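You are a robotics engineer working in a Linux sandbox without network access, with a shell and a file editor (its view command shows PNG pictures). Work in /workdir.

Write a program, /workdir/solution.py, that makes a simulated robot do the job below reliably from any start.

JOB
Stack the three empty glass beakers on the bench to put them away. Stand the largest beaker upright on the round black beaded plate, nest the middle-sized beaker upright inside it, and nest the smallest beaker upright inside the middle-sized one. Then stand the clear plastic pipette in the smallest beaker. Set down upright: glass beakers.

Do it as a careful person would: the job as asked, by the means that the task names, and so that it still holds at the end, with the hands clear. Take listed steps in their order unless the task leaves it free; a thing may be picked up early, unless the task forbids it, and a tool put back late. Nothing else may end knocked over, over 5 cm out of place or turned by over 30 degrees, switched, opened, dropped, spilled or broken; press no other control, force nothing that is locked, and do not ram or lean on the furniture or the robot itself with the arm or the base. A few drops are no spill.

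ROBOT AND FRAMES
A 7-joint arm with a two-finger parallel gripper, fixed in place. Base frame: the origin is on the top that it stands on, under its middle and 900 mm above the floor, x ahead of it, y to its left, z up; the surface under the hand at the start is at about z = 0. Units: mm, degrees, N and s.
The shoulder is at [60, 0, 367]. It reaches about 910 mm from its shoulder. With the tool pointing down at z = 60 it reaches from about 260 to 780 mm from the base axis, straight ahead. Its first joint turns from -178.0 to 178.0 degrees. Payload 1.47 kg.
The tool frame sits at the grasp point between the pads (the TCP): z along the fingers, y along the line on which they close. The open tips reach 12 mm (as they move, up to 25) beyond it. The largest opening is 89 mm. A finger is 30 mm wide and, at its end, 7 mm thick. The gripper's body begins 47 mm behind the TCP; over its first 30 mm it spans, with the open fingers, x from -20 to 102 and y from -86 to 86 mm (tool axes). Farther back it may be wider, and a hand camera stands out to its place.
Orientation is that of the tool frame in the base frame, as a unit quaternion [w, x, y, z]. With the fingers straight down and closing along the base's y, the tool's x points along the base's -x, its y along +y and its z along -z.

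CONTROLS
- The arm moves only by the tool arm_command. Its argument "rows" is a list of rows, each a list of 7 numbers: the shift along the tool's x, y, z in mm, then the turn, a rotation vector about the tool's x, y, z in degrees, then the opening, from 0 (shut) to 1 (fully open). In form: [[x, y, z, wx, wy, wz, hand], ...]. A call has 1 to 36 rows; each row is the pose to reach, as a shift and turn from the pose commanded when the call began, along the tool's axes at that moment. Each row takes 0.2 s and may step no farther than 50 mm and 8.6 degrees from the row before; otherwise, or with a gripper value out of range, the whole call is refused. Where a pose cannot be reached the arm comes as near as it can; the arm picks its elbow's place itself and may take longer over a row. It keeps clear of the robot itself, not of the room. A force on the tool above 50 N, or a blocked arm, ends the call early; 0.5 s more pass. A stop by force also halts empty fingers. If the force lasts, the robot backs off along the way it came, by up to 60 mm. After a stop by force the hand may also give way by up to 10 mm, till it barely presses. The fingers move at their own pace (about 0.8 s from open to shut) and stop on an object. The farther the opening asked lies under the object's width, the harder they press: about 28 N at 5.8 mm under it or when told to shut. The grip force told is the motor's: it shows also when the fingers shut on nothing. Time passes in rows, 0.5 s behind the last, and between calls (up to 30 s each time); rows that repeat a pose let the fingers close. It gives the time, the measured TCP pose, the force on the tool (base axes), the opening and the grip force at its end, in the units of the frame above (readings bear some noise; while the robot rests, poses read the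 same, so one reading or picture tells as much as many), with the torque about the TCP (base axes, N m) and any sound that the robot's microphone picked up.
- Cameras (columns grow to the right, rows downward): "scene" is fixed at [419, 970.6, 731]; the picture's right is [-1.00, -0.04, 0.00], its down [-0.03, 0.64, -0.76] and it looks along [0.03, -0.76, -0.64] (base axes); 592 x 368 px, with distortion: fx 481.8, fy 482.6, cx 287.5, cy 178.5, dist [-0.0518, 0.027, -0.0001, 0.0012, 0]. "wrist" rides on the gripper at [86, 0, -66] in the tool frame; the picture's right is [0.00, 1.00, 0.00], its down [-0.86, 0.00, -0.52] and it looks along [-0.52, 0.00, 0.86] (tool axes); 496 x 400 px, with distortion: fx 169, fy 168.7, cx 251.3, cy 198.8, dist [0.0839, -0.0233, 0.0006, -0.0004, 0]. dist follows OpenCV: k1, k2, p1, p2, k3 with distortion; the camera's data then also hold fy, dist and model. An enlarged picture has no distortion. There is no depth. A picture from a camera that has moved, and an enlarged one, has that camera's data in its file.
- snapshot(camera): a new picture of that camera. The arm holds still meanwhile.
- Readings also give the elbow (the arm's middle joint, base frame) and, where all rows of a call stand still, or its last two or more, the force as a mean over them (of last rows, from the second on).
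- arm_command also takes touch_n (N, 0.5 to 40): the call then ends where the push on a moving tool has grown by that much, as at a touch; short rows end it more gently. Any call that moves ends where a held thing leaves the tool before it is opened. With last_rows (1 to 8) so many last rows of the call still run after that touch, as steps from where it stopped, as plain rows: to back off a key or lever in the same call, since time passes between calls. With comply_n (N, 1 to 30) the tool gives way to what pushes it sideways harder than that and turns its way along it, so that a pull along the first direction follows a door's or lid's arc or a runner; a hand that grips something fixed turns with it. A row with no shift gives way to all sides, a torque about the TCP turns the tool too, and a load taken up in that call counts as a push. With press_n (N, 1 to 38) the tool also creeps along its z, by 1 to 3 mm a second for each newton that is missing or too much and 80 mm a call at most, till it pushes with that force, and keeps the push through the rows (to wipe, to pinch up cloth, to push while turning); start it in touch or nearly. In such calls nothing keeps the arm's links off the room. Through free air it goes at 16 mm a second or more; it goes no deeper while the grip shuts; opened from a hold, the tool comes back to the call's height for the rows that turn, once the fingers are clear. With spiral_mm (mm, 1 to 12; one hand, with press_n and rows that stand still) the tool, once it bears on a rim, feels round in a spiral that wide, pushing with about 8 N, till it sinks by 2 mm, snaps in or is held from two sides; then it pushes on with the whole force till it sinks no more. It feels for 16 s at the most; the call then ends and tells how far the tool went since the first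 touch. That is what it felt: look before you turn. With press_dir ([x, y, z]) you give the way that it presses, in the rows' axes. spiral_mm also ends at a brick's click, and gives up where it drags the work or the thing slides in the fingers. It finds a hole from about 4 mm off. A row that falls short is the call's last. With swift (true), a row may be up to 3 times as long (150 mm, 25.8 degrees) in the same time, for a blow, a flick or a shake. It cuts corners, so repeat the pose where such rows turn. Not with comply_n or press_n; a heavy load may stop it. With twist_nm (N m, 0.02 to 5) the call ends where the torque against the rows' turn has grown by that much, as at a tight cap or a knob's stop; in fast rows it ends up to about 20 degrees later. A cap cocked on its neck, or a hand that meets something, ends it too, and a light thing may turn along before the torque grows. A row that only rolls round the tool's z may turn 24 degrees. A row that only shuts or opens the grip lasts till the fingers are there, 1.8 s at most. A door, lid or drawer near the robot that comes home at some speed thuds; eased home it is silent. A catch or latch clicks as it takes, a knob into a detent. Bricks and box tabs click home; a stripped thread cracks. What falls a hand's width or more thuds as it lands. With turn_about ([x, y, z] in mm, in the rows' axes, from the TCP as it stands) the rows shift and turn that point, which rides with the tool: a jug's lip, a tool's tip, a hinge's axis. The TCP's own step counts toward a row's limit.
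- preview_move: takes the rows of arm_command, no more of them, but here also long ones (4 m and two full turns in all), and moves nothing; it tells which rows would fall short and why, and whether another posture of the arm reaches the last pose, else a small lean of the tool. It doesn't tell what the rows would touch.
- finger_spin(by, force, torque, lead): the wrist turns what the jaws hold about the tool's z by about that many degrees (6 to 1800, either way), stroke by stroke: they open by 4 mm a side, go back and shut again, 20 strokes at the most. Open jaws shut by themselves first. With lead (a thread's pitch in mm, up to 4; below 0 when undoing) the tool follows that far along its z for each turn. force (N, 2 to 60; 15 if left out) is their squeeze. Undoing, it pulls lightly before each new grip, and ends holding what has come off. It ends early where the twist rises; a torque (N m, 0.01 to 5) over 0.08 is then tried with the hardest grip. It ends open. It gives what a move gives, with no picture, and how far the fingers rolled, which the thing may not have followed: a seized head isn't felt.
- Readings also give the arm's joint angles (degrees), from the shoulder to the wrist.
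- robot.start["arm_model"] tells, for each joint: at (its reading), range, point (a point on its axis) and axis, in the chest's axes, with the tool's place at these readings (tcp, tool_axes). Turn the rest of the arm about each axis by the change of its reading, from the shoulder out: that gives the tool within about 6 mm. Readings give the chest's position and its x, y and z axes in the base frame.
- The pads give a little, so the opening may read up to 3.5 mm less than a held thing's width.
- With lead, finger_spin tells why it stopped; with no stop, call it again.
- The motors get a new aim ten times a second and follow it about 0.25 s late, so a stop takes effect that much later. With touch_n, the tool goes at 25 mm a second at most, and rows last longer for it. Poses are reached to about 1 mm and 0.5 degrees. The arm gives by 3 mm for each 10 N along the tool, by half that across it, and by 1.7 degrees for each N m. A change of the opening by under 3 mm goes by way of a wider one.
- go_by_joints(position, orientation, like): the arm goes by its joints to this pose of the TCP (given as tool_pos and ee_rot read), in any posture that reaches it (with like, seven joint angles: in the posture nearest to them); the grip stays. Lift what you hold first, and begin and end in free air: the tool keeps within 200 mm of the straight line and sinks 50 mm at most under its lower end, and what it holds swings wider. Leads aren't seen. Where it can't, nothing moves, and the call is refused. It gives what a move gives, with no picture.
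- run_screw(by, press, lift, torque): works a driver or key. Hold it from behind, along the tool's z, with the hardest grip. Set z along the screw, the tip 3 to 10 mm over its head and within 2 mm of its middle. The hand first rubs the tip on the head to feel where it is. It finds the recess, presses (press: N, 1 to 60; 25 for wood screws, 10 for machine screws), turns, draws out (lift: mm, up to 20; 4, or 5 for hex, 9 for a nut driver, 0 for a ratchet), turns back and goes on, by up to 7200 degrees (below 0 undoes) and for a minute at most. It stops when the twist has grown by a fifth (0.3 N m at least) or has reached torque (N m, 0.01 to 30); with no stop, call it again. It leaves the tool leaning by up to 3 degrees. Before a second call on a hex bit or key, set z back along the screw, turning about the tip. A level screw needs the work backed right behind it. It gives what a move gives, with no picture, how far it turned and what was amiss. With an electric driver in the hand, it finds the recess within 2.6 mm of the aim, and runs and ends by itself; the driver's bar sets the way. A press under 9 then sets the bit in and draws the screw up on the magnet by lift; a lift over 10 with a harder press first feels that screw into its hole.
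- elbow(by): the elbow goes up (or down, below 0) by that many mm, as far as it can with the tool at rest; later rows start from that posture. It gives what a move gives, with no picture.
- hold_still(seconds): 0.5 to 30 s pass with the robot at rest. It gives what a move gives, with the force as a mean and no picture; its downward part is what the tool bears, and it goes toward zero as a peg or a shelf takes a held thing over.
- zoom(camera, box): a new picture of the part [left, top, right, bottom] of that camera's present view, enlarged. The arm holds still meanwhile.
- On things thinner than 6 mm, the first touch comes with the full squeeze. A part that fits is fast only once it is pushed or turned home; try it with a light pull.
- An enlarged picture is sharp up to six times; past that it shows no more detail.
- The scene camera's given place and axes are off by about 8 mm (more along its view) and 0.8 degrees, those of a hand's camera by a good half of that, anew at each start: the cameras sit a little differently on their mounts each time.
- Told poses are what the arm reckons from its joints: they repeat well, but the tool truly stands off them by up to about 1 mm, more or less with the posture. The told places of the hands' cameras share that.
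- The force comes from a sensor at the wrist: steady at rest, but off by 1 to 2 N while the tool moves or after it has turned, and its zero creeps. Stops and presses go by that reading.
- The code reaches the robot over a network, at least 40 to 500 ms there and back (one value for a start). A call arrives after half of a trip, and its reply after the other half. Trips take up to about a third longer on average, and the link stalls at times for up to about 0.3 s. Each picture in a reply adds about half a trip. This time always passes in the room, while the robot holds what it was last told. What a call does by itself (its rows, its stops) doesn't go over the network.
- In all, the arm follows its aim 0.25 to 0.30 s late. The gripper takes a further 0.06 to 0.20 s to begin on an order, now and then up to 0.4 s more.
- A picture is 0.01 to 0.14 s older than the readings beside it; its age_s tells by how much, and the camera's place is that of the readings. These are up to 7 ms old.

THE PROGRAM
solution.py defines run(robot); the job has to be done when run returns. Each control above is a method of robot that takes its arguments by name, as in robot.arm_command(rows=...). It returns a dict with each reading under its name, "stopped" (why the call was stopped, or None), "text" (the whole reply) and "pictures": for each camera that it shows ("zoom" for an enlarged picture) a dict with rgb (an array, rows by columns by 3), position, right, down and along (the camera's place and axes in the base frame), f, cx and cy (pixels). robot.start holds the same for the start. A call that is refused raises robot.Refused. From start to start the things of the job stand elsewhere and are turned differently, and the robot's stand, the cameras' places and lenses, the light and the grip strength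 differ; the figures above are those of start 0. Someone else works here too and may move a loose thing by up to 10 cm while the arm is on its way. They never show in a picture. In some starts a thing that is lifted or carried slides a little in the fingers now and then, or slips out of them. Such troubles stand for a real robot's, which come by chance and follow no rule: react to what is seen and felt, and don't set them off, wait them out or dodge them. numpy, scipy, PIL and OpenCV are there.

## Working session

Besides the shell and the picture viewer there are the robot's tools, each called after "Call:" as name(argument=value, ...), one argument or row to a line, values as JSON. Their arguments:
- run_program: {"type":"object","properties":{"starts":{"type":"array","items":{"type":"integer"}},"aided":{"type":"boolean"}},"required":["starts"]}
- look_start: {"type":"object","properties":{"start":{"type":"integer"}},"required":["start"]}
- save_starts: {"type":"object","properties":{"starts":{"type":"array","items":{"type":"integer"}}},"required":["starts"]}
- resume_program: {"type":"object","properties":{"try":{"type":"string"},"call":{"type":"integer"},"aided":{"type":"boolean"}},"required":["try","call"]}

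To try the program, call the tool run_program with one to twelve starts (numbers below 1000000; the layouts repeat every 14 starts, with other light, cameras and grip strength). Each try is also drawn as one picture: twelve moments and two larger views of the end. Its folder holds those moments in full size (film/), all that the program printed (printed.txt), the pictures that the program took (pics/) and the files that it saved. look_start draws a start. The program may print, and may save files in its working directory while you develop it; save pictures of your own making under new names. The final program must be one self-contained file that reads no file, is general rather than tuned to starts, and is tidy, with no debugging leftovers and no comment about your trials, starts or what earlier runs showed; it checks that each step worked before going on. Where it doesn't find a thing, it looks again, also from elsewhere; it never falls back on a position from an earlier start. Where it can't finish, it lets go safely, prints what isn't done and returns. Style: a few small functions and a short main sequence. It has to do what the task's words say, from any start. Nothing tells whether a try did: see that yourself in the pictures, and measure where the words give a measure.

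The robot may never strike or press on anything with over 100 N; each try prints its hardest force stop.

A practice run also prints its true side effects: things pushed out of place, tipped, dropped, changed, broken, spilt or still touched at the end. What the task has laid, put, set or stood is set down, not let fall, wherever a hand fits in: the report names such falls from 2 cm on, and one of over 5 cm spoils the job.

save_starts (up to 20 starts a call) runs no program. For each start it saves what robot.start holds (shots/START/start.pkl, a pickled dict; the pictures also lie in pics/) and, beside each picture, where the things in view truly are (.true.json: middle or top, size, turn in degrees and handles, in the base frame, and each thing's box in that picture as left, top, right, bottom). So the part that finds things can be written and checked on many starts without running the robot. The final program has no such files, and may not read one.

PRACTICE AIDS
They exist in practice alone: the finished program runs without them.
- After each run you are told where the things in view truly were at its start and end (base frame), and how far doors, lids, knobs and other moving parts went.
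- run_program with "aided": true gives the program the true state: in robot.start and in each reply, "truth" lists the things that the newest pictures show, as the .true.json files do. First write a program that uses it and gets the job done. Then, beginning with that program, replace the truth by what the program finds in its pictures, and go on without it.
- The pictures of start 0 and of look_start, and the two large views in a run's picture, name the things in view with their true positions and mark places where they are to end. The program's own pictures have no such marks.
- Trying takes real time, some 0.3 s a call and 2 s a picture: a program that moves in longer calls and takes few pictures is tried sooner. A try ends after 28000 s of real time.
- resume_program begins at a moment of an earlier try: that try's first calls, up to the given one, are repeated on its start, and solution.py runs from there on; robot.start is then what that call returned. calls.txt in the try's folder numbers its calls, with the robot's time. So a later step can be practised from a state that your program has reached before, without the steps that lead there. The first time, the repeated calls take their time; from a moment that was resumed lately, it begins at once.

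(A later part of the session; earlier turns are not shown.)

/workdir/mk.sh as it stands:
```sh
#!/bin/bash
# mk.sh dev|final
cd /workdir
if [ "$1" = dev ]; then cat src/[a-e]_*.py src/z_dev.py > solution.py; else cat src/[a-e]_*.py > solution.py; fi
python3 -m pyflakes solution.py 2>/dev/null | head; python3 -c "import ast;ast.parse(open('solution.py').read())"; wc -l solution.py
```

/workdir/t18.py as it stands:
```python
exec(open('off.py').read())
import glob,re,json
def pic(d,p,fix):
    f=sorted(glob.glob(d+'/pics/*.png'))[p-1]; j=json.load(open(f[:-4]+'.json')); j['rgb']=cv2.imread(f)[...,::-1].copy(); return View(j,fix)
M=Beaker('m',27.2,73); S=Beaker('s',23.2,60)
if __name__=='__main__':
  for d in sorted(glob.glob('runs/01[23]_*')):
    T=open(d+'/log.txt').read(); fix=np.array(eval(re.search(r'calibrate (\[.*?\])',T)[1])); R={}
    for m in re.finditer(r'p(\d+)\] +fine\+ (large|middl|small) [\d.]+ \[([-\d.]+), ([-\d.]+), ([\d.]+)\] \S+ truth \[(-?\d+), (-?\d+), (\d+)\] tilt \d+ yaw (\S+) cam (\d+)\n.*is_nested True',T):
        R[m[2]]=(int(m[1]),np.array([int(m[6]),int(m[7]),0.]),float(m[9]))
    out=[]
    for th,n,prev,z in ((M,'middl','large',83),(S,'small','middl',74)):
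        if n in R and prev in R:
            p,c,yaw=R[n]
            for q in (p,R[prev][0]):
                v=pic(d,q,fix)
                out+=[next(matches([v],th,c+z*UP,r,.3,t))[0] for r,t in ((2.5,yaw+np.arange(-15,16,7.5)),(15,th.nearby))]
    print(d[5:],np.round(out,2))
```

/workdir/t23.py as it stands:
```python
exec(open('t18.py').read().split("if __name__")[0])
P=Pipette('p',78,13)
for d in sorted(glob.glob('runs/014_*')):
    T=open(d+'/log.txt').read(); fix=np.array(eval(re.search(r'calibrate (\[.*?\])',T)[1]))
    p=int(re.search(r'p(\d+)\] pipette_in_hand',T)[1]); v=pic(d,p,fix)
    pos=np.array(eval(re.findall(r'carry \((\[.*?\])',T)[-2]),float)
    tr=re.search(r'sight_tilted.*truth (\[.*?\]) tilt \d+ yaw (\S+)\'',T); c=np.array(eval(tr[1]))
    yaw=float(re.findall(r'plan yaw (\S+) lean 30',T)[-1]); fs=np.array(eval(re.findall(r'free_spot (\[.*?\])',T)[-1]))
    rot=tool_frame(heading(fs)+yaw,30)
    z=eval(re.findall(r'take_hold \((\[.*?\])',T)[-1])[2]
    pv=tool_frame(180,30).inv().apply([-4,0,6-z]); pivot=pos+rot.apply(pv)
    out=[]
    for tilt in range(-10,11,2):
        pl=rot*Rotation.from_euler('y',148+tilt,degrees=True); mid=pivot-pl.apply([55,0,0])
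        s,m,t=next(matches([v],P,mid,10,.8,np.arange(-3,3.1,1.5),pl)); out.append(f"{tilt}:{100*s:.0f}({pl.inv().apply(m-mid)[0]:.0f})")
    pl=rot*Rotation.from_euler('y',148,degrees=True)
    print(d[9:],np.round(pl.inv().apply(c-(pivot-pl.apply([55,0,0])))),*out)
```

```bash
cd /workdir; grep -l "not in the hand" runs/*/log.txt runs/*/printed.txt 2>/dev/null; ls runs | wc -l; du -sh runs; df -h . | tail -1
```

```text
runs/011_start9/log.txt
48
1.3G	runs
/dev/vda        252G  2.6G   79G   4% /
```

```bash
cd /workdir && grep -c SLID runs/*/log.txt | tr '\n' ' ' | sed 's#runs/##g; s#/log.txt##g'; echo; grep -h SLID runs/01[234]*/log.txt | cut -c1-80 | head -40
```

```text
006_start1:0 006_start2:0 006_start3:0 006_start5:0 006_start6:0 006_start7:0 006_start8:0 006_start9:0 007_start4:0 008_start15:0 008_start16:0 008_start23:0 008_start24:0 009_start17:0 009_start21:0 009_start22:0 009_start26:0 009_start37:0 009_start38:0 010_start0:0 010_start8:0 011_start0:0 011_start10:0 011_start11:0 011_start9:0 012_start0:0 012_start10:0 012_start11:0 012_start9:0 013_start1:0 013_start10:0 013_start2:0 013_start3:0 013_start4:2 013_start5:0 013_start6:0 013_start7:0 014_start1:0 014_start10:0 014_start12:0 014_start13:1 014_start6:0 014_start8:0 
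[150 c103 p50]     SLID large [1, -1, 4] tilt 1 w 68.8
[153 c106 p51]     SLID large [2, -1, 4] tilt 1 w 68.8
[444 c309 p92]     SLID pipet [3, 1, 2] tilt 89 w 12.3
```

```bash
cd /workdir && grep -B14 -A10 "not in the hand" runs/011_start9/log.txt | cut -c1-200; grep -E "left the|thud" -r runs/*/log.txt | head
```

```text
[72 c72 p41]     coarse small 0.35 [297.8, -504.9, 59.0] -180 truth [298, -504, 30] tilt 0 yaw 179.0 cam 415
[72 c72 p41]     coarse small 0.19 [704.7, -587.1, 59.0] 0  cam 415
[72 c72 p41]     coarse pipet 0.54 [18.6, -242.5, 5.0] -48 truth(old) [17, -242, 5] tilt 88 yaw 42.0 cam 415
[72 c72 p41]     coarse pipet 0.38 [382.9, -616.8, 5.0] -45  cam 415
[72 c72 p41] survey 20445 125s
[107 c76 p42]     fine plate 0.83 [232.1, -242.5, 11.0] 0 truth [231, -242, 11] tilt 0 yaw -96.0 cam 371
[112 c79 p43]     fine large 0.60 [512.6, -631.9, 94.0] -180 truth [513, -631, 48] tilt 0 yaw 178.0 cam 402
[112 c79 p43] plan yaw 0 lean 45 room 30 r 777 off [0, 0, 77] 1s
[121 c84 p44]     fine large 0.60 [512.3, -631.9, 94.0] -180 truth [513, -631, 48] tilt 0 yaw 178.0 cam 295
[127 c87 p45]     fine large 0.62 [512.6, -631.6, 94.0] -180 truth [513, -631, 48] tilt 0 yaw 178.0 cam 242
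[133 c90 p46]     fine large 0.58 [512.3, -631.6, 94.0] -180 truth [513, -631, 48] tilt 0 yaw 178.0 cam 210
[139 c93 p46] take_hold ([512.1, -631.1, 77.5], 70.9, [-55, 66, 1, 79, 2, -10, -2]) 1s
[143 c95 p46]   stop arm_command stopped in row 7: the held thing left the tool; the commanded pose is  [] [468.6, -569.1, 179.6] [-0.2, 0.3, 0.2] w 62.3
[145 c96 p46] let_go ([468.6, -568.5, 178.1], 88.7) 1s
[145 c96 p46] Setback: the large beaker is not in the hand.
[153 c103 p47]     fine large 0.07 [471.3, -582.9, 94.0] -60 truth [484, -610, 48] tilt 0 yaw 170.0 cam 402
[156 c105 p48]     coarse large 0.54 [484.4, -609.7, 94.0] -180 truth [484, -610, 48] tilt 0 yaw 170.0 cam 402
[158 c107 p49]     fine large 0.57 [484.1, -610.0, 94.0] 165 truth [484, -610, 48] tilt 0 yaw 170.0 cam 402
[158 c107 p49] plan yaw -15 lean 15 room 30 r 743 off [0, 0, 77] 1s
[166 c112 p50]     fine large 0.57 [484.1, -610.0, 94.0] 165 truth [484, -610, 48] tilt 0 yaw 170.0 cam 307
[173 c115 p51]     fine large 0.50 [484.4, -609.7, 94.0] 165 truth [484, -610, 48] tilt 0 yaw 170.0 cam 235
[178 c118 p52]     fine large 0.43 [484.1, -609.7, 94.0] 165 truth [484, -610, 48] tilt 0 yaw 170.0 cam 192
[185 c121 p52] take_hold ([483.9, -609.2, 76.5], 71.2, [-53, 65, -2, 62, -3, 38, 19]) 1s
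[189 c123 p52] plan yaw -45 lean 15 room 10 r 297 off [0, 0, 76] 0s
[196 c126 p52] carry ([233, -242, 162], [-50, -18, -3, 170, -35, 21, 78], 70.9) 6s
runs/011_start9/log.txt:[143 c95 p46]   stop arm_command stopped in row 7: the held thing left the tool; the commanded pose is  [] [468.6, -569.1, 179.6] [-0.2, 0.3, 0.2] w 62.3
```

```bash
cd /workdir
./mk.sh dev
```

```text
929 solution.py
```

Call:
run_program(
  starts=[42,44,45,46,47,49,51,53],
  aided=true,
)

```text
start 42: the program ran to its end; ended at 466 s after 304 calls; force stops 0; side effects: none; picture: runs/015_start42/film.png
truly, at the start (base frame, mm): large glass beaker middle [646.0, 519.0, 48.0], turned -124.0 degrees; beaded black coaster middle [321.0, 300.0, 11.0], turned -152.0 degrees; glass beaker middle [664.0, 330.0, 37.0], turned 116.0 degrees; small glass beaker middle [406.0, 405.0, 30.0], turned 113.0 degrees; short plastic pipette middle [277.0, 52.0, 5.0], turned 132.0 degrees; magnetic stir bar middle [416.0, 147.0, 4.0], turned -25.0 degrees
truly, at the end (base frame, mm): large glass beaker middle [321.0, 298.0, 55.0], turned -26.0 degrees; beaded black coaster middle [320.0, 295.0, 11.0], turned -152.0 degrees; glass beaker middle [320.0, 297.0, 48.0], turned 92.0 degrees; small glass beaker middle [320.0, 297.0, 45.0], turned 64.0 degrees; short plastic pipette middle [306.0, 312.0, 88.0], turned -142.0 degrees; magnetic stir bar middle [416.0, 147.0, 4.0], turned -25.0 degrees; stirrer speed dial middle [365.0, -22.0, 57.0], turned to 0.0 degrees (shut 0.0, open 270.0); scale tare button middle [558.0, 128.0, 19.0], slid to -0.0 (shut 0.0, open 2.0); magnetic stirrer middle [438.0, -42.0, 25.0], turned -135.0 degrees; perfume bottle cap middle [170.0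, -141.0, 73.0], turned -130.0 degrees
truly, parts that move: alcohol pump slides from 0 (shut) to 13 (open) mm: -0 at the start, -0 to -0 on the way, -0 at the end; scale tare button slides from 0 (shut) to 2 (open) mm: -0 at the start, -0 to -0 on the way, -0 at the end; stirrer speed dial turns from 0 (shut) to 270 (open) degrees: 0 at the start, 0 to 0 on the way, 0 at the end; atomiser button slides from 0 (shut) to 5 (open) mm: -0 at the start, -0 to -0 on the way, -0 at the end

start 44: the program ran to its end; ended at 536 s after 342 calls; force stops 0; side effects: none; picture: runs/015_start44/film.png
truly, at the start (base frame, mm): large glass beaker middle [879.0, 72.0, 48.0], turned 32.0 degrees; beaded black coaster middle [410.0, 55.0, 11.0], turned 26.0 degrees; glass beaker middle [826.0, -194.0, 37.0], turned 80.0 degrees; small glass beaker middle [754.0, -70.0, 30.0], turned -19.0 degrees; short plastic pipette middle [233.0, -110.0, 5.0], turned 87.0 degrees
truly, at the end (base frame, mm): large glass beaker middle [408.0, 54.0, 55.0], turned 40.0 degrees; beaded black coaster middle [410.0, 55.0, 11.0], turned 26.0 degrees; glass beaker middle [408.0, 54.0, 48.0], turned 134.0 degrees; small glass beaker middle [408.0, 55.0, 46.0], turned 88.0 degrees; short plastic pipette middle [404.0, 75.0, 89.0], turned 115.0 degrees; magnetic stir bar middle [398.0, -141.0, 4.0], turned -70.0 degrees; scale tare button middle [485.0, -254.0, 19.0], slid to -0.0 (shut 0.0, open 2.0); stirrer speed dial middle [242.0, -224.0, 57.0], turned to 0.0 degrees (shut 0.0, open 270.0); magnetic stirrer middle [280.0, -290.0, 25.0], turned 180.0 degrees; scale middle [540.0, -340.0, 9.0], turned 180.0 degrees
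truly, parts that move: alcohol pump slides from 0 (shut) to 13 (open) mm: -0 at the start, -0 to -0 on the way, -0 at the end; scale tare button slides from 0 (shut) to 2 (open) mm: -0 at the start, -0 to -0 on the way, -0 at the end; stirrer speed dial turns from 0 (shut) to 270 (open) degrees: 0 at the start, 0 to 0 on the way, 0 at the end

start 45: the program ran to its end; ended at 478 s after 316 calls; force stops 0; side effects: none; picture: runs/015_start45/film.png
truly, at the start (base frame, mm): large glass beaker middle [743.0, 359.0, 48.0], turned 127.0 degrees; beaded black coaster middle [194.0, 171.0, 11.0], turned -40.0 degrees; glass beaker middle [643.0, 574.0, 37.0], turned 22.0 degrees; small glass beaker middle [497.0, 408.0, 30.0], turned 110.0 degrees; short plastic pipette middle [313.0, 87.0, 5.0], turned 132.0 degrees; dropper cap middle [410.0, -184.0, 85.0], turned -135.0 degrees; dropper cap middle [350.0, -244.0, 85.0], turned -128.0 degrees; dropper bottle middle [410.0, -184.0, 64.0], turned -135.0 degrees; stirrer speed dial middle [400.0, 13.0, 57.0], turned to 0.0 degrees (shut 0.0, open 270.0); magnetic stirrer middle [474.0, -7.0, 25.0], turned -135.0 degrees; unlabelled perfume bottle middle [325.0, -113.0, 36.0], turned -140.0 degrees; dropper bottle middle [350.0, -244.0, 64.0], turned -128.0 degrees; dropper cap middle [290.0, -304.0, 85.0], turned -121.0 degrees; perfume bottle cap middle [205.0, -106.0, 73.0], turned -130.0 degrees; short glass funnel middle [262.0, -191.0, 35.0], turned -45.0 degrees; magnetic stirrer plug middle [769.0, -133.0, 110.0], turned -135.0 degrees
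truly, at the end (base frame, mm): large glass beaker middle [193.0, 172.0, 55.0], turned -131.0 degrees; beaded black coaster middle [194.0, 171.0, 11.0], turned -40.0 degrees; glass beaker middle [193.0, 172.0, 48.0], turned -19.0 degrees; small glass beaker middle [194.0, 173.0, 45.0], turned -173.0 degrees; short plastic pipette middle [177.0, 185.0, 88.0], turned 179.0 degrees; stirrer speed dial middle [400.0, 13.0, 57.0], turned to 0.0 degrees (shut 0.0, open 270.0); perfume bottle cap middle [205.0, -106.0, 73.0], turned -130.0 degrees; magnetic stir bar middle [452.0, 183.0, 4.0], turned -25.0 degrees; unlabelled perfume bottle middle [205.0, -106.0, 36.0], turned -130.0 degrees; magnetic stirrer middle [474.0, -7.0, 25.0], turned -135.0 degrees; unlabelled perfume bottle middle [325.0, -113.0, 36.0], turned -140.0 degrees; atomiser button middle [134.0, -177.0, 108.0], slid to -0.0 (shut 0.0, open 5.0); dropper cap middle [410.0, -184.0, 85.0], turned -135.0 degrees; dropper bottle middle [410.0, -184.0, 64.0], turned -135.0 degrees; dropper cap middle [350.0, -244.0, 85.0], turned -128.0 degrees; perfume atomiser middle [134.0, -177.0, 49.0], turned -135.0 degrees
truly, parts that move: stirrer speed dial turns from 0 (shut) to 270 (open) degrees: 0 at the start, 0 to 0 on the way, 0 at the end; alcohol pump slides from 0 (shut) to 13 (open) mm: -0 at the start, -0 to -0 on the way, -0 at the end; scale tare button slides from 0 (shut) to 2 (open) mm: -0 at the start, -0 to -0 on the way, -0 at the end; atomiser button slides from 0 (shut) to 5 (open) mm: -0 at the start, -0 to -0 on the way, -0 at the end

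start 46: the program ran to its end; ended at 398 s after 254 calls; force stops 0; side effects: none; picture: runs/015_start46/film.png
truly, at the start (base frame, mm): large glass beaker middle [510.0, 346.0, 48.0], turned -38.0 degrees; beaded black coaster middle [330.0, 245.0, 11.0], turned 39.0 degrees; glass beaker middle [584.0, 272.0, 37.0], turned -63.0 degrees; small glass beaker middle [496.0, 176.0, 30.0], turned -174.0 degrees; short plastic pipette middle [277.0, 52.0, 5.0], turned 132.0 degrees; magnetic stir bar middle [416.0, 147.0, 4.0], turned -25.0 degrees; stirrer speed dial middle [365.0, -22.0, 57.0], turned to 0.0 degrees (shut 0.0, open 270.0); scale tare button middle [558.0, 128.0, 19.0], slid to -0.0 (shut 0.0, open 2.0)
truly, at the end (base frame, mm): large glass beaker middle [332.0, 245.0, 55.0], turned -78.0 degrees; beaded black coaster middle [330.0, 246.0, 11.0], turned 39.0 degrees; glass beaker middle [331.0, 244.0, 48.0], turned -2.0 degrees; small glass beaker middle [331.0, 244.0, 46.0], turned -108.0 degrees; short plastic pipette middle [317.0, 260.0, 89.0], turned 152.0 degrees; magnetic stir bar middle [416.0, 147.0, 4.0], turned -25.0 degrees; stirrer speed dial middle [365.0, -22.0, 57.0], turned to 0.0 degrees (shut 0.0, open 270.0); scale tare button middle [558.0, 128.0, 19.0], slid to -0.0 (shut 0.0, open 2.0); magnetic stirrer middle [438.0, -42.0, 25.0], turned -135.0 degrees; scale middle [658.0, 106.0, 9.0], turned -135.0 degrees; alcohol pump middle [826.0, 278.0, 199.0], slid to -0.0 (shut 0.0, open 13.0); dropper cap middle [375.0, -219.0, 85.0], turned -135.0 degrees
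truly, parts that move: stirrer speed dial turns from 0 (shut) to 270 (open) degrees: 0 at the start, 0 to 0 on the way, 0 at the end; scale tare button slides from 0 (shut) to 2 (open) mm: -0 at the start, -0 to -0 on the way, -0 at the end; alcohol pump slides from 0 (shut) to 13 (open) mm: -0 at the start, -0 to -0 on the way, -0 at the end

start 47: the program ran to its end; ended at 534 s after 285 calls; force stops 0; side effects: none; picture: runs/015_start47/film.png
truly, at the start (base frame, mm): large glass beaker middle [588.0, 563.0, 48.0], turned 103.0 degrees; beaded black coaster middle [406.0, 383.0, 11.0], turned -54.0 degrees; glass beaker middle [687.0, 372.0, 37.0], turned -33.0 degrees; small glass beaker middle [476.0, 542.0, 30.0], turned -165.0 degrees; short plastic pipette middle [313.0, 87.0, 5.0], turned 132.0 degrees
truly, at the end (base frame, mm): large glass beaker middle [408.0, 381.0, 55.0], turned 59.0 degrees; beaded black coaster middle [406.0, 383.0, 11.0], turned -54.0 degrees; glass beaker middle [407.0, 379.0, 48.0], turned -21.0 degrees; small glass beaker middle [407.0, 379.0, 46.0], turned -124.0 degrees; short plastic pipette middle [393.0, 395.0, 89.0], turned -142.0 degrees; magnetic stir bar middle [452.0, 183.0, 4.0], turned -25.0 degrees; stirrer speed dial middle [400.0, 13.0, 57.0], turned to 0.0 degrees (shut 0.0, open 270.0); scale tare button middle [593.0, 164.0, 19.0], slid to -0.0 (shut 0.0, open 2.0); magnetic stirrer middle [474.0, -7.0, 25.0], turned -135.0 degrees
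truly, parts that move: stirrer speed dial turns from 0 (shut) to 270 (open) degrees: 0 at the start, 0 to 0 on the way, 0 at the end; alcohol pump slides from 0 (shut) to 13 (open) mm: -0 at the start, -0 to -0 on the way, -0 at the end; scale tare button slides from 0 (shut) to 2 (open) mm: -0 at the start, -0 to -0 on the way, -0 at the end; atomiser button slides from 0 (shut) to 5 (open) mm: -0 at the start, -0 to -0 on the way, -0 at the end

start 49: the program ran to its end; ended at 403 s after 285 calls; force stops 0; side effects: none; picture: runs/015_start49/film.png
truly, at the start (base frame, mm): large glass beaker middle [808.0, -257.0, 48.0], turned -34.0 degrees; beaded black coaster middle [426.0, -9.0, 11.0], turned -56.0 degrees; glass beaker middle [529.0, -188.0, 37.0], turned 17.0 degrees; small glass beaker middle [883.0, -68.0, 30.0], turned -159.0 degrees; short plastic pipette middle [283.0, -160.0, 5.0], turned 87.0 degrees; dropper cap middle [160.0, -420.0, 85.0], turned 180.0 degrees; stirrer speed dial middle [292.0, -274.0, 57.0], turned to 0.0 degrees (shut 0.0, open 270.0); magnetic stirrer middle [330.0, -340.0, 25.0], turned 180.0 degrees; dropper cap middle [75.0, -420.0, 85.0], turned -173.0 degrees; dropper bottle middle [160.0, -420.0, 64.0], turned 180.0 degrees; magnetic stirrer plug middle [450.0, -638.0, 110.0], turned 180.0 degrees; unlabelled perfume bottle middle [150.0, -310.0, 36.0], turned 175.0 degrees; dropper bottle middle [75.0, -420.0, 64.0], turned -173.0 degrees; magnetic stirrer cord middle [413.0, -547.0, 15.0]; dropper cap middle [-10.0, -420.0, 85.0], turned -166.0 degrees; scale tare button middle [535.0, -304.0, 19.0], slid to -0.0 (shut 0.0, open 2.0)
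truly, at the end (base frame, mm): large glass beaker middle [427.0, -9.0, 55.0], turned 28.0 degrees; beaded black coaster middle [426.0, -9.0, 11.0], turned -56.0 degrees; glass beaker middle [426.0, -10.0, 48.0], turned 85.0 degrees; small glass beaker middle [427.0, -10.0, 45.0], turned -156.0 degrees; short plastic pipette middle [427.0, 11.0, 88.0], turned 123.0 degrees; magnetic stir bar middle [448.0, -191.0, 4.0], turned -70.0 degrees; stirrer speed dial middle [292.0, -274.0, 57.0], turned to 0.0 degrees (shut 0.0, open 270.0); scale tare button middle [535.0, -304.0, 19.0], slid to -0.0 (shut 0.0, open 2.0); magnetic stirrer middle [330.0, -340.0, 25.0], turned 180.0 degrees; scale middle [590.0, -390.0, 9.0], turned 180.0 degrees; perfume bottle cap middle [70.0, -220.0, 73.0], turned -175.0 degrees
truly, parts that move: stirrer speed dial turns from 0 (shut) to 270 (open) degrees: 0 at the start, 0 to 0 on the way, 0 at the end; scale tare button slides from 0 (shut) to 2 (open) mm: -0 at the start, -0 to -0 on the way, -0 at the end; alcohol pump slides from 0 (shut) to 13 (open) mm: -0 at the start, -0 to -0 on the way, -0 at the end; atomiser button slides from 0 (shut) to 5 (open) mm: -0 at the start, -0 to -0 on the way, -0 at the end

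start 51: the program ran to its end; ended at 452 s after 286 calls; force stops 0; side effects: none; picture: runs/015_start51/film.png
truly, at the start (base frame, mm): large glass beaker middle [513.0, -631.0, 48.0], turned 178.0 degrees; beaded black coaster middle [231.0, -243.0, 11.0], turned -96.0 degrees; glass beaker middle [156.0, -728.0, 37.0], turned -153.0 degrees; small glass beaker middle [298.0, -504.0, 30.0], turned 179.0 degrees; short plastic pipette middle [17.0, -242.0, 5.0], turned 42.0 degrees; dropper cap middle [-255.0, -339.0, 85.0], turned 135.0 degrees; dropper cap middle [-315.0, -279.0, 85.0], turned 142.0 degrees; stirrer speed dial middle [-58.0, -330.0, 57.0], turned to 0.0 degrees (shut 0.0, open 270.0); dropper bottle middle [-255.0, -339.0, 64.0], turned 135.0 degrees; magnetic stirrer middle [-78.0, -403.0, 25.0], turned 135.0 degrees; unlabelled perfume bottle middle [-184.0, -255.0, 36.0], turned 130.0 degrees; dropper bottle middle [-315.0, -279.0, 64.0], turned 142.0 degrees; dropper cap middle [-375.0, -219.0, 85.0], turned 149.0 degrees; perfume bottle cap middle [-177.0, -134.0, 73.0], turned 140.0 degrees; magnetic stirrer plug middle [-204.0, -699.0, 110.0], turned 135.0 degrees; magnetic stirrer cord middle [-165.0, -608.0, 15.0]
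truly, at the end (base frame, mm): large glass beaker middle [232.0, -243.0, 55.0], turned -137.0 degrees; beaded black coaster middle [231.0, -243.0, 11.0], turned -96.0 degrees; glass beaker middle [232.0, -241.0, 48.0], turned 57.0 degrees; small glass beaker middle [232.0, -241.0, 45.0], turned 143.0 degrees; short plastic pipette middle [248.0, -228.0, 89.0], turned 36.0 degrees; magnetic stir bar middle [112.0, -381.0, 4.0], turned -115.0 degrees; stirrer speed dial middle [-58.0, -330.0, 57.0], turned to 0.0 degrees (shut 0.0, open 270.0); scale tare button middle [93.0, -523.0, 19.0], slid to -0.0 (shut 0.0, open 2.0); magnetic stirrer middle [-78.0, -403.0, 25.0], turned 135.0 degrees; scale middle [71.0, -622.0, 9.0], turned 135.0 degrees; perfume bottle cap middle [-177.0, -134.0, 73.0], turned 140.0 degrees
truly, parts that move: stirrer speed dial turns from 0 (shut) to 270 (open) degrees: 0 at the start, 0 to 0 on the way, 0 at the end; alcohol pump slides from 0 (shut) to 13 (open) mm: -0 at the start, -0 to -0 on the way, -0 at the end; scale tare button slides from 0 (shut) to 2 (open) mm: -0 at the start, -0 to -0 on the way, -0 at the end; atomiser button slides from 0 (shut) to 5 (open) mm: -0 at the start, -0 to -0 on the way, -0 at the end

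start 53: the program ran to its end; ended at 470 s after 309 calls; force stops 0; side effects: none; picture: runs/015_start53/film.png
truly, at the start (base frame, mm): large glass beaker middle [773.0, -14.0, 48.0], turned 160.0 degrees; beaded black coaster middle [432.0, -75.0, 11.0], turned 83.0 degrees; glass beaker middle [818.0, -273.0, 37.0], turned -43.0 degrees; small glass beaker middle [574.0, 60.0, 30.0], turned -16.0 degrees; short plastic pipette middle [183.0, -160.0, 5.0], turned 87.0 degrees; scale tare button middle [435.0, -304.0, 19.0], slid to -0.0 (shut 0.0, open 2.0); magnetic stir bar middle [348.0, -191.0, 4.0], turned -70.0 degrees; alcohol pump middle [730.0, -388.0, 199.0], slid to -0.0 (shut 0.0, open 13.0); scale middle [490.0, -390.0, 9.0], turned 180.0 degrees; stirrer speed dial middle [192.0, -274.0, 57.0], turned to 0.0 degrees (shut 0.0, open 270.0); magnetic stirrer middle [230.0, -340.0, 25.0], turned 180.0 degrees; alcohol dispenser middle [730.0, -410.0, 84.0], turned 180.0 degrees; stirring rod middle [750.0, -165.0, 3.0], turned 0.0 degrees
truly, at the end (base frame, mm): large glass beaker middle [432.0, -75.0, 55.0], turned 106.0 degrees; beaded black coaster middle [432.0, -75.0, 11.0], turned 83.0 degrees; glass beaker middle [432.0, -76.0, 48.0], turned -17.0 degrees; small glass beaker middle [432.0, -76.0, 45.0], turned 12.0 degrees; short plastic pipette middle [434.0, -55.0, 88.0], turned 138.0 degrees; magnetic stir bar middle [348.0, -191.0, 4.0], turned -70.0 degrees; scale tare button middle [435.0, -304.0, 19.0], slid to -0.0 (shut 0.0, open 2.0); stirrer speed dial middle [192.0, -274.0, 57.0], turned to 0.0 degrees (shut 0.0, open 270.0); scale middle [490.0, -390.0, 9.0], turned 180.0 degrees; magnetic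 stirrer middle [230.0, -340.0, 25.0], turned 180.0 degrees; alcohol pump middle [730.0, -388.0, 199.0], slid to -0.0 (shut 0.0, open 13.0); stirring rod middle [750.0, -165.0, 3.0], turned 0.0 degrees
truly, parts that move: scale tare button slides from 0 (shut) to 2 (open) mm: -0 at the start, -0 to -0 on the way, -0 at the end; alcohol pump slides from 0 (shut) to 13 (open) mm: -0 at the start, -0 to -0 on the way, -0 at the end; stirrer speed dial turns from 0 (shut) to 270 (open) degrees: 0 at the start, 0 to 0 on the way, 0 at the end
```

```bash
cd /workdir; cp -r src src_015; for d in runs/015_*; do echo "== $d"; grep -E "Setback|SLID|left the|in_hand|Error|Traceback|REFUSED|thud|sound|is_standing" $d/log.txt | cut -c1-140; grep -E " plan " $d/log.txt | awk '{printf "(%s/%s r%s %s) ", $6,$8,$12,$10}'; echo; grep -B2 is_nested $d/log.txt | grep fine | awk '{printf "%s ", $6}'; echo; done
```

```text
== runs/015_start42
[149 c109 p52]     SLID large [-4, -1, 8] tilt 3 w 68.8
[152 c112 p53]     SLID large [-4, 0, 9] tilt 4 w 68.8
[164 c122 p53] Setback: the large beaker catches on the plate.
[430 c285 p86] pipette_in_hand ([103, 0, 97], [0.83, 0.0, 0.56]) 17s
[466 c304 p89] is_standing True 13s
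(0/15 r783 0.0) (45/15 r397 0.0) (45/15 r480 0.0) (0/-0 r475 0.0) (45/-0 r397 0.0) (0/-0 r688 0.1) (-45/0 r396 5.1) (0/-0 r533 0.0) (-45/-0 r396 7.4) (-150/30 r225 0.8) (-95/30 r480 2.1) (-95/-37 r394 0.0) 
1.11 0.55 0.92 0.56 0.92 0.50 
== runs/015_start44
[322 c214 p74] Setback: the small beaker has been moved.
[453 c299 p91] REFUSED go_by_joints it found no way there; nothing moved
[501 c323 p96] pipette_in_hand ([104, 1, 92], [0.85, -0.0, 0.53]) 13s
[536 c342 p99] is_standing True 12s
(40/65 r822 3.4) (45/65 r354 0.8) (0s/ r ) (-30/25 r790 0.0) (-45/25 r500 0.0) (0/-0 r501 0.0) (45/0 r352 15.2) (0/-0 r697 0.0) (0s/ r ) (0/25 r791 0.0) (45/25 r500 0.0) (0/-0 r500 0.0) (45/-0 r352 20.3) (-149/30 r206 0.9) (-95/30 r500 0.0) (-95/-39 r352 0.0) 
1.17 0.55 0.89 0.52 0.88 0.47 
== runs/015_start45
[135 c104 p51]   stop arm_command stopped in row 6: the held thing left the tool; the commande [] [673.2, 322.7, 182.6] [0.0, 0.2, 0.9] w 62
[136 c105 p51] Setback: the large beaker is not in the hand.
[443 c297 p91] pipette_in_hand ([102, 0, 96], [0.83, -0.0, 0.56]) 16s
[477 c316 p94] is_standing True 14s
(0/45 r772 0.1) (20/15 r738 0.0) (95/15 r218 12.2) (0s/ r ) (0/35 r820 0.0) (-95/35 r380 0.1) (25/-0 r381 2.8) (70/0 r218 23.4) (0/-0 r599 0.0) (70/0 r218 28.4) (-156/30 r270 0.1) (-95/30 r380 0.0) (-95/-37 r220 13.0) 
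1.13 0.50 0.84 0.52 0.79 0.48 
== runs/015_start46
[152 c109 p52]     SLID large [2, 0, 6] tilt 0 w 68.8
[154 c112 p53]     SLID large [2, 0, 6] tilt 0 w 68.8
[361 c235 p79] pipette_in_hand ([101, 0, 101], [0.81, -0.0, 0.59]) 12s
[398 c254 p82] is_standing True 13s
(0/-0 r567 0.1) (-45/-0 r366 0.0) (0/-0 r590 0.0) (45/-0 r366 3.0) (0/-0 r470 0.0) (45/0 r366 3.4) (-150/30 r225 0.1) (-95/30 r520 0.0) (-95/-35 r365 0.0) 
1.18 0.54 0.89 0.56 0.89 0.53 
== runs/015_start47
[492 c266 p84] pipette_in_hand ([107, 1, 89], [0.87, -0.0, 0.5]) 16s
[533 c285 p87] is_standing True 13s
(0/15 r771 0.0) (-45/15 r515 0.0) (0s/ r ) (0/15 r728 0.0) (-45/15 r340 0.0) (0/-0 r342 0.0) (45/0 r515 0.0) (0/-0 r683 0.0) (45/-0 r513 0.0) (-156/30 r269 0.1) (-95/30 r340 0.0) (-95/-41 r514 0.0) 
1.19 0.57 0.89 0.59 0.88 0.55 
== runs/015_start49
[370 c266 p84]     SLID pipet [5, 1, 2] tilt 88 w 12.4
[370 c266 p84] pipette_in_hand ([105, 1, 93], [0.85, -0.0, 0.53]) 13s
[380 c271 p85]     SLID pipet [4, 1, 1] tilt 20 w 12.0
[383 c274 p86]     SLID pipet [4, 0, 1] tilt 20 w 12.0
[403 c285 p87] is_standing True 16s
(0/25 r791 0.3) (45/25 r366 0.0) (0/-0 r505 0.0) (45/0 r367 0.0) (1s/ r ) (0/35 r827 0.0) (45/35 r520 0.0) (0/-0 r522 0.0) (-45/-0 r367 0.0) (-146/30 r276 0.8) (-95/30 r520 0.0) (-95/-39 r367 0.0) 
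1.21 0.58 0.82 0.55 0.80 0.52 
== runs/015_start51
[8 c8 p4] REFUSED go_by_joints it found no way there; nothing moved
[416 c267 p84] pipette_in_hand ([106, 1, 88], [0.87, 0.0, 0.5]) 14s
[452 c286 p87] is_standing True 16s
(0/15 r777 0.0) (45/15 r297 0.0) (1s/ r ) (60/65 r734 0.4) (-70/65 r460 0.0) (0/-0 r463 0.0) (-45/-0 r298 0.0) (0/-0 r558 0.0) (-45/-0 r297 0.1) (-127/30 r247 1.2) (-95/30 r440 0.0) (-95/-41 r296 0.0) 
1.24 0.59 0.79 0.51 0.79 0.51 
== runs/015_start53
[125 c96 p50] Setback: the large beaker has been moved.
[385 c262 p84] REFUSED go_by_joints it found no way there; nothing moved
[389 c266 p85] REFUSED go_by_joints it found no way there; nothing moved
[435 c290 p90] pipette_in_hand ([106, 0, 93], [0.85, -0.0, 0.53]) 15s
[470 c309 p93] is_standing True 14s
(0/15 r713 0.0) (0/25 r791 0.0) (-45/25 r380 0.0) (1s/ r ) (-40/35 r805 0.0) (-70/35 r520 0.1) (0/-0 r520 0.0) (45/0 r380 4.7) (0/-0 r517 0.0) (45/0 r380 6.6) (-129/30 r203 0.3) (-95/30 r520 0.0) (-95/-39 r380 0.0) 
1.22 0.57 0.91 0.54 0.85 0.51 
```

```bash
cd /workdir && grep -E "plate|stop|let_go|take_hold|carry|nested" runs/015_start42/log.txt | cut -c1-175 | sed 's/stopped in row/row/; s/; the commanded pose now lies on the//'
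```

```text
[0 c0 p2]     coarse plate 0.94 [325.0, 305.0, 11.0] 0 truth [321, 300, 11] tilt 0 yaw -152.0 cam 845
[0 c0 p2]     coarse plate 0.94 [320.0, 295.0, 11.0] 0 truth [321, 300, 11] tilt 0 yaw -152.0 cam 440
[64 c75 p44]     coarse plate 0.76 [325.4, 300.1, 11.0] 0 truth [321, 300, 11] tilt 0 yaw -152.0 cam 416
[64 c75 p44]     coarse plate 0.30 [84.5, 115.3, 11.0] 0  cam 416
[100 c79 p45]     fine plate 0.81 [321.4, 299.1, 11.0] 0 truth [321, 300, 11] tilt 0 yaw -152.0 cam 371
[103 c82 p46]     fine+ plate 1.22 [321.4, 299.1, 11.0] 0 truth [321, 300, 11] tilt 0 yaw -152.0 cam 370
[138 c102 p51] take_hold ([645.2, 517.6, 77.9], 68.8, [42, 89, 0, 18, 0, 58, 0]) 3s
[148 c107 p51] carry ([322, 298, 163], [27, 0, 20, 151, 30, 21, -74], 68.8) 11s
[149 c109 p52]     fine+ plate 0.87 [321.4, 299.1, 11.0] 0 truth [321, 300, 11] tilt 0 yaw -152.0 cam 253
[152 c112 p53]     fine+ plate 0.94 [321.4, 299.1, 11.0] 0 truth [321, 300, 11] tilt 0 yaw -152.0 cam 210
[155 c114 p53]   stop arm_command row 1: touch  [] [321.5, 298.1, 99.9] [0.0, -0.1, 0.3] w 68.8
[157 c116 p53]   stop arm_command row 1: touch  [] [324.1, 298.0, 99.8] [0.1, -0.8, 0.7] w 68.8
[160 c118 p53]   stop arm_command row 1: touch  [] [319.1, 297.9, 99.7] [0.1, 0.2, -1.0] w 68.8
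[162 c120 p53]   stop arm_command row 1: touch  [] [321.5, 300.2, 99.2] [0.0, -0.1, -0.8] w 69.1
[164 c122 p53]   stop arm_command row 1: touch  [] [321.6, 295.2, 98.2] [0.0, -0.2, -1.0] w 69.1
[164 c122 p53] Setback: the large beaker catches on the plate.
[170 c126 p53] carry ([471, 245, 108], [16, 22, 14, 135, 24, 15, -70], 69.1) 9s
[172 c127 p53]   stop arm_command row 2: touch  [] [471.1, 245.1, 90.7] [0.0, 0.0, -1.0] w 69.1
[174 c128 p53] let_go ([471.3, 245.0, 90.8], 88.3) 2s
[215 c152 p58] take_hold ([469.5, 241.3, 76.8], 71.2, [24, 28, 6, 127, -7, 25, 5]) 3s
[223 c157 p58] carry ([320, 300, 162], [28, 4, 21, 144, -3, 33, -43], 71.2) 10s
[224 c159 p59]     fine+ plate 0.71 [321.4, 298.1, 11.0] 0 truth [320, 294, 11] tilt 0 yaw -153.0 cam 232
[227 c162 p60]     fine+ plate 0.78 [321.4, 297.1, 11.0] 0 truth [320, 294, 11] tilt 0 yaw -153.0 cam 188
[230 c164 p60]   stop arm_command row 1: touch  [] [320.6, 298.0, 83.9] [-0.4, -0.5, 1.0] w 71.2
[232 c165 p60] let_go ([320.6, 298.0, 83.9], 88.8) 2s
[240 c172 p61]     fine+ plate 1.11 [320.4, 296.1, 11.0] 0 truth [320, 295, 11] tilt 0 yaw -152.0 cam 370
[242 c174 p62] is_nested True 6s
[276 c194 p67] take_hold ([664.0, 329.0, 75.5], 18.4, [28, 63, 2, 61, -2, 56, 1]) 2s
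[286 c199 p67] carry ([321, 298, 241], [40, -7, 8, 140, 2, 47, 44], 18.4) 10s
[298 c206 p69]   stop arm_command row 4: touch  [] [321.3, 298.3, 85.5] [-0.1, 0.0, -0.7] w 18.0
[299 c207 p69] let_go ([320.5, 298.4, 86.6], 0.0) 2s
[312 c216 p71] is_nested True 10s
[344 c236 p76] take_hold ([406.1, 404.3, 61.5], 10.3, [48, 37, 1, 113, -2, 30, 1]) 2s
[351 c241 p76] carry ([322, 297, 228], [48, -5, 1, 140, 0, 46, 45], 10.3) 6s
[364 c248 p78]   stop arm_command row 3: touch  [] [320.4, 297.2, 76.3] [-0.1, -0.1, -0.2] w 10.0
[365 c249 p78] let_go ([320.6, 297.3, 76.3], 0.0) 1s
[376 c258 p80] is_nested True 8s
[416 c277 p85]   stop arm_command row 1: touch  [] [322.6, 94.1, 28.9] [0.2, 0.3, 0.8] w 28.1
[418 c278 p85] take_hold ([322.5, 94.0, 29.0], 12.0, [30, 28, -5, 140, -10, 41, 172]) 2s
[429 c283 p85] carry ([447, 300, 59], [44, 39, 3, 110, -40, 50, 143], 12.0) 12s
[440 c288 p86] carry ([344, 270, 309], [29, -6, -4, 130, 36, 73, 55], 12.0) 14s
[456 c297 p88] let_go ([308.7, 308.1, 162.1], 28.1) 2s
[466 c304 p89] The beakers are nested on the plate and the pipette stands in the smallest.
```

```bash
cd /workdir && sed -i 's/014_/015_/' t23.py && python3 t23.py; grep -h "sight_tilted" runs/015_*/log.txt | cut -c1-130
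```

```text
start42 [-2. -1.  1.] -10:74(-2) -8:77(-2) -6:79(-2) -4:81(-2) -2:82(-2) 0:81(-2) 2:80(0) 4:79(0) 6:77(1) 8:74(2) 10:72(10)
start44 [-2.  1.  0.] -10:75(-2) -8:78(-2) -6:80(-1) -4:83(-1) -2:84(0) 0:85(0) 2:85(1) 4:82(2) 6:79(2) 8:76(2) 10:74(3)
start45 [-0.  1.  0.] -10:73(0) -8:76(0) -6:78(0) -4:81(0) -2:82(1) 0:83(1) 2:83(2) 4:80(2) 6:78(3) 8:75(4) 10:73(4)
start46 [-4.  0.  0.] -10:74(-2) -8:78(-2) -6:80(-2) -4:82(-2) -2:82(-2) 0:82(-1) 2:79(-0) 4:76(1) 6:74(8) 8:73(10) 10:70(10)
start47 [-2.  1.  1.] -10:73(-2) -8:76(-2) -6:78(-1) -4:80(-1) -2:81(0) 0:81(0) 2:81(1) 4:79(2) 6:78(2) 8:75(2) 10:73(3)
start49 [-5.  1.  1.] -10:71(-2) -8:72(-2) -6:75(-2) -4:78(-2) -2:79(-2) 0:80(-2) 2:80(-1) 4:79(0) 6:77(1) 8:74(1) 10:72(2)
start51 [-2.  1.  2.] -10:73(-1) -8:75(-1) -6:76(-1) -4:77(-1) -2:79(0) 0:81(1) 2:82(1) 4:82(2) 6:80(3) 8:78(3) 10:76(4)
start53 [-3.  0.  0.] -10:75(-3) -8:77(-3) -6:79(-2) -4:81(-2) -2:81(-2) 0:81(-2) 2:80(-1) 4:77(-1) 6:75(0) 8:73(9) 10:72(10)
[430 c285 p86] sight_tilted (0.83, [474, 246, 32], [116, -4, 0], 'truth [474, 245, 35] tilt 88 yaw -155.0') 5s
[466 c304 p89] sight_tilted (0.73, [307, 312, 97], [130, -63, -9], 'truth [306, 312, 88] tilt 28 yaw -142.0') 10s
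[501 c323 p96] sight_tilted (0.84, [559, 7, 34], [85, -2, 0], 'truth [559, 4, 34] tilt 88 yaw 175.0') 4s
[536 c342 p99] sight_tilted (0.67, [404, 73, 97], [97, -63, -6], 'truth [404, 75, 89] tilt 29 yaw 115.0') 9s
[443 c297 p91] sight_tilted (0.83, [304, 290, 31], [135, -4, 0], 'truth [304, 288, 34] tilt 89 yaw -136.0') 5s
[477 c316 p94] sight_tilted (0.7, [179, 185, 93], [136, -62, -14], 'truth [177, 185, 88] tilt 29 yaw 179.0') 9s
[361 c235 p79] sight_tilted (0.81, [468, 321, 30], [123, -6, 0], 'truth [470, 319, 34] tilt 87 yaw -148.0') 5s
[398 c254 p82] sight_tilted (0.68, [318, 260, 97], [133, -62, -12], 'truth [317, 260, 89] tilt 29 yaw 152.0') 10s
[492 c266 p84] sight_tilted (0.82, [288, 251, 35], [133, 0, 0], 'truth [290, 250, 34] tilt 88 yaw -138.0') 6s
[533 c285 p87] sight_tilted (0.65, [393, 393, 96], [133, -62, -12], 'truth [393, 395, 89] tilt 29 yaw -142.0') 9s
[370 c266 p84] sight_tilted (0.78, [574, -69, 35], [78, -2, 0], 'truth [573, -72, 36] tilt 88 yaw 166.0') 4s
[403 c285 p87] sight_tilted (0.69, [428, 10, 96], [86, -62, 17], 'truth [427, 11, 88] tilt 29 yaw 123.0') 12s
[416 c267 p84] sight_tilted (0.85, [234, -404, 36], [18, 0, 0], 'truth [231, -405, 36] tilt 89 yaw 107.0') 5s
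[452 c286 p87] sight_tilted (0.73, [247, -229, 95], [32, -62, 12], 'truth [248, -228, 89] tilt 28 yaw 36.0') 10s
[435 c290 p90] sight_tilted (0.81, [580, -13, 35], [84, -2, 0], 'truth [580, -15, 35] tilt 89 yaw 173.0') 5s
[470 c309 p93] sight_tilted (0.67, [434, -57, 97], [82, -63, -6], 'truth [434, -55, 88] tilt 29 yaw 138.0') 10s
```

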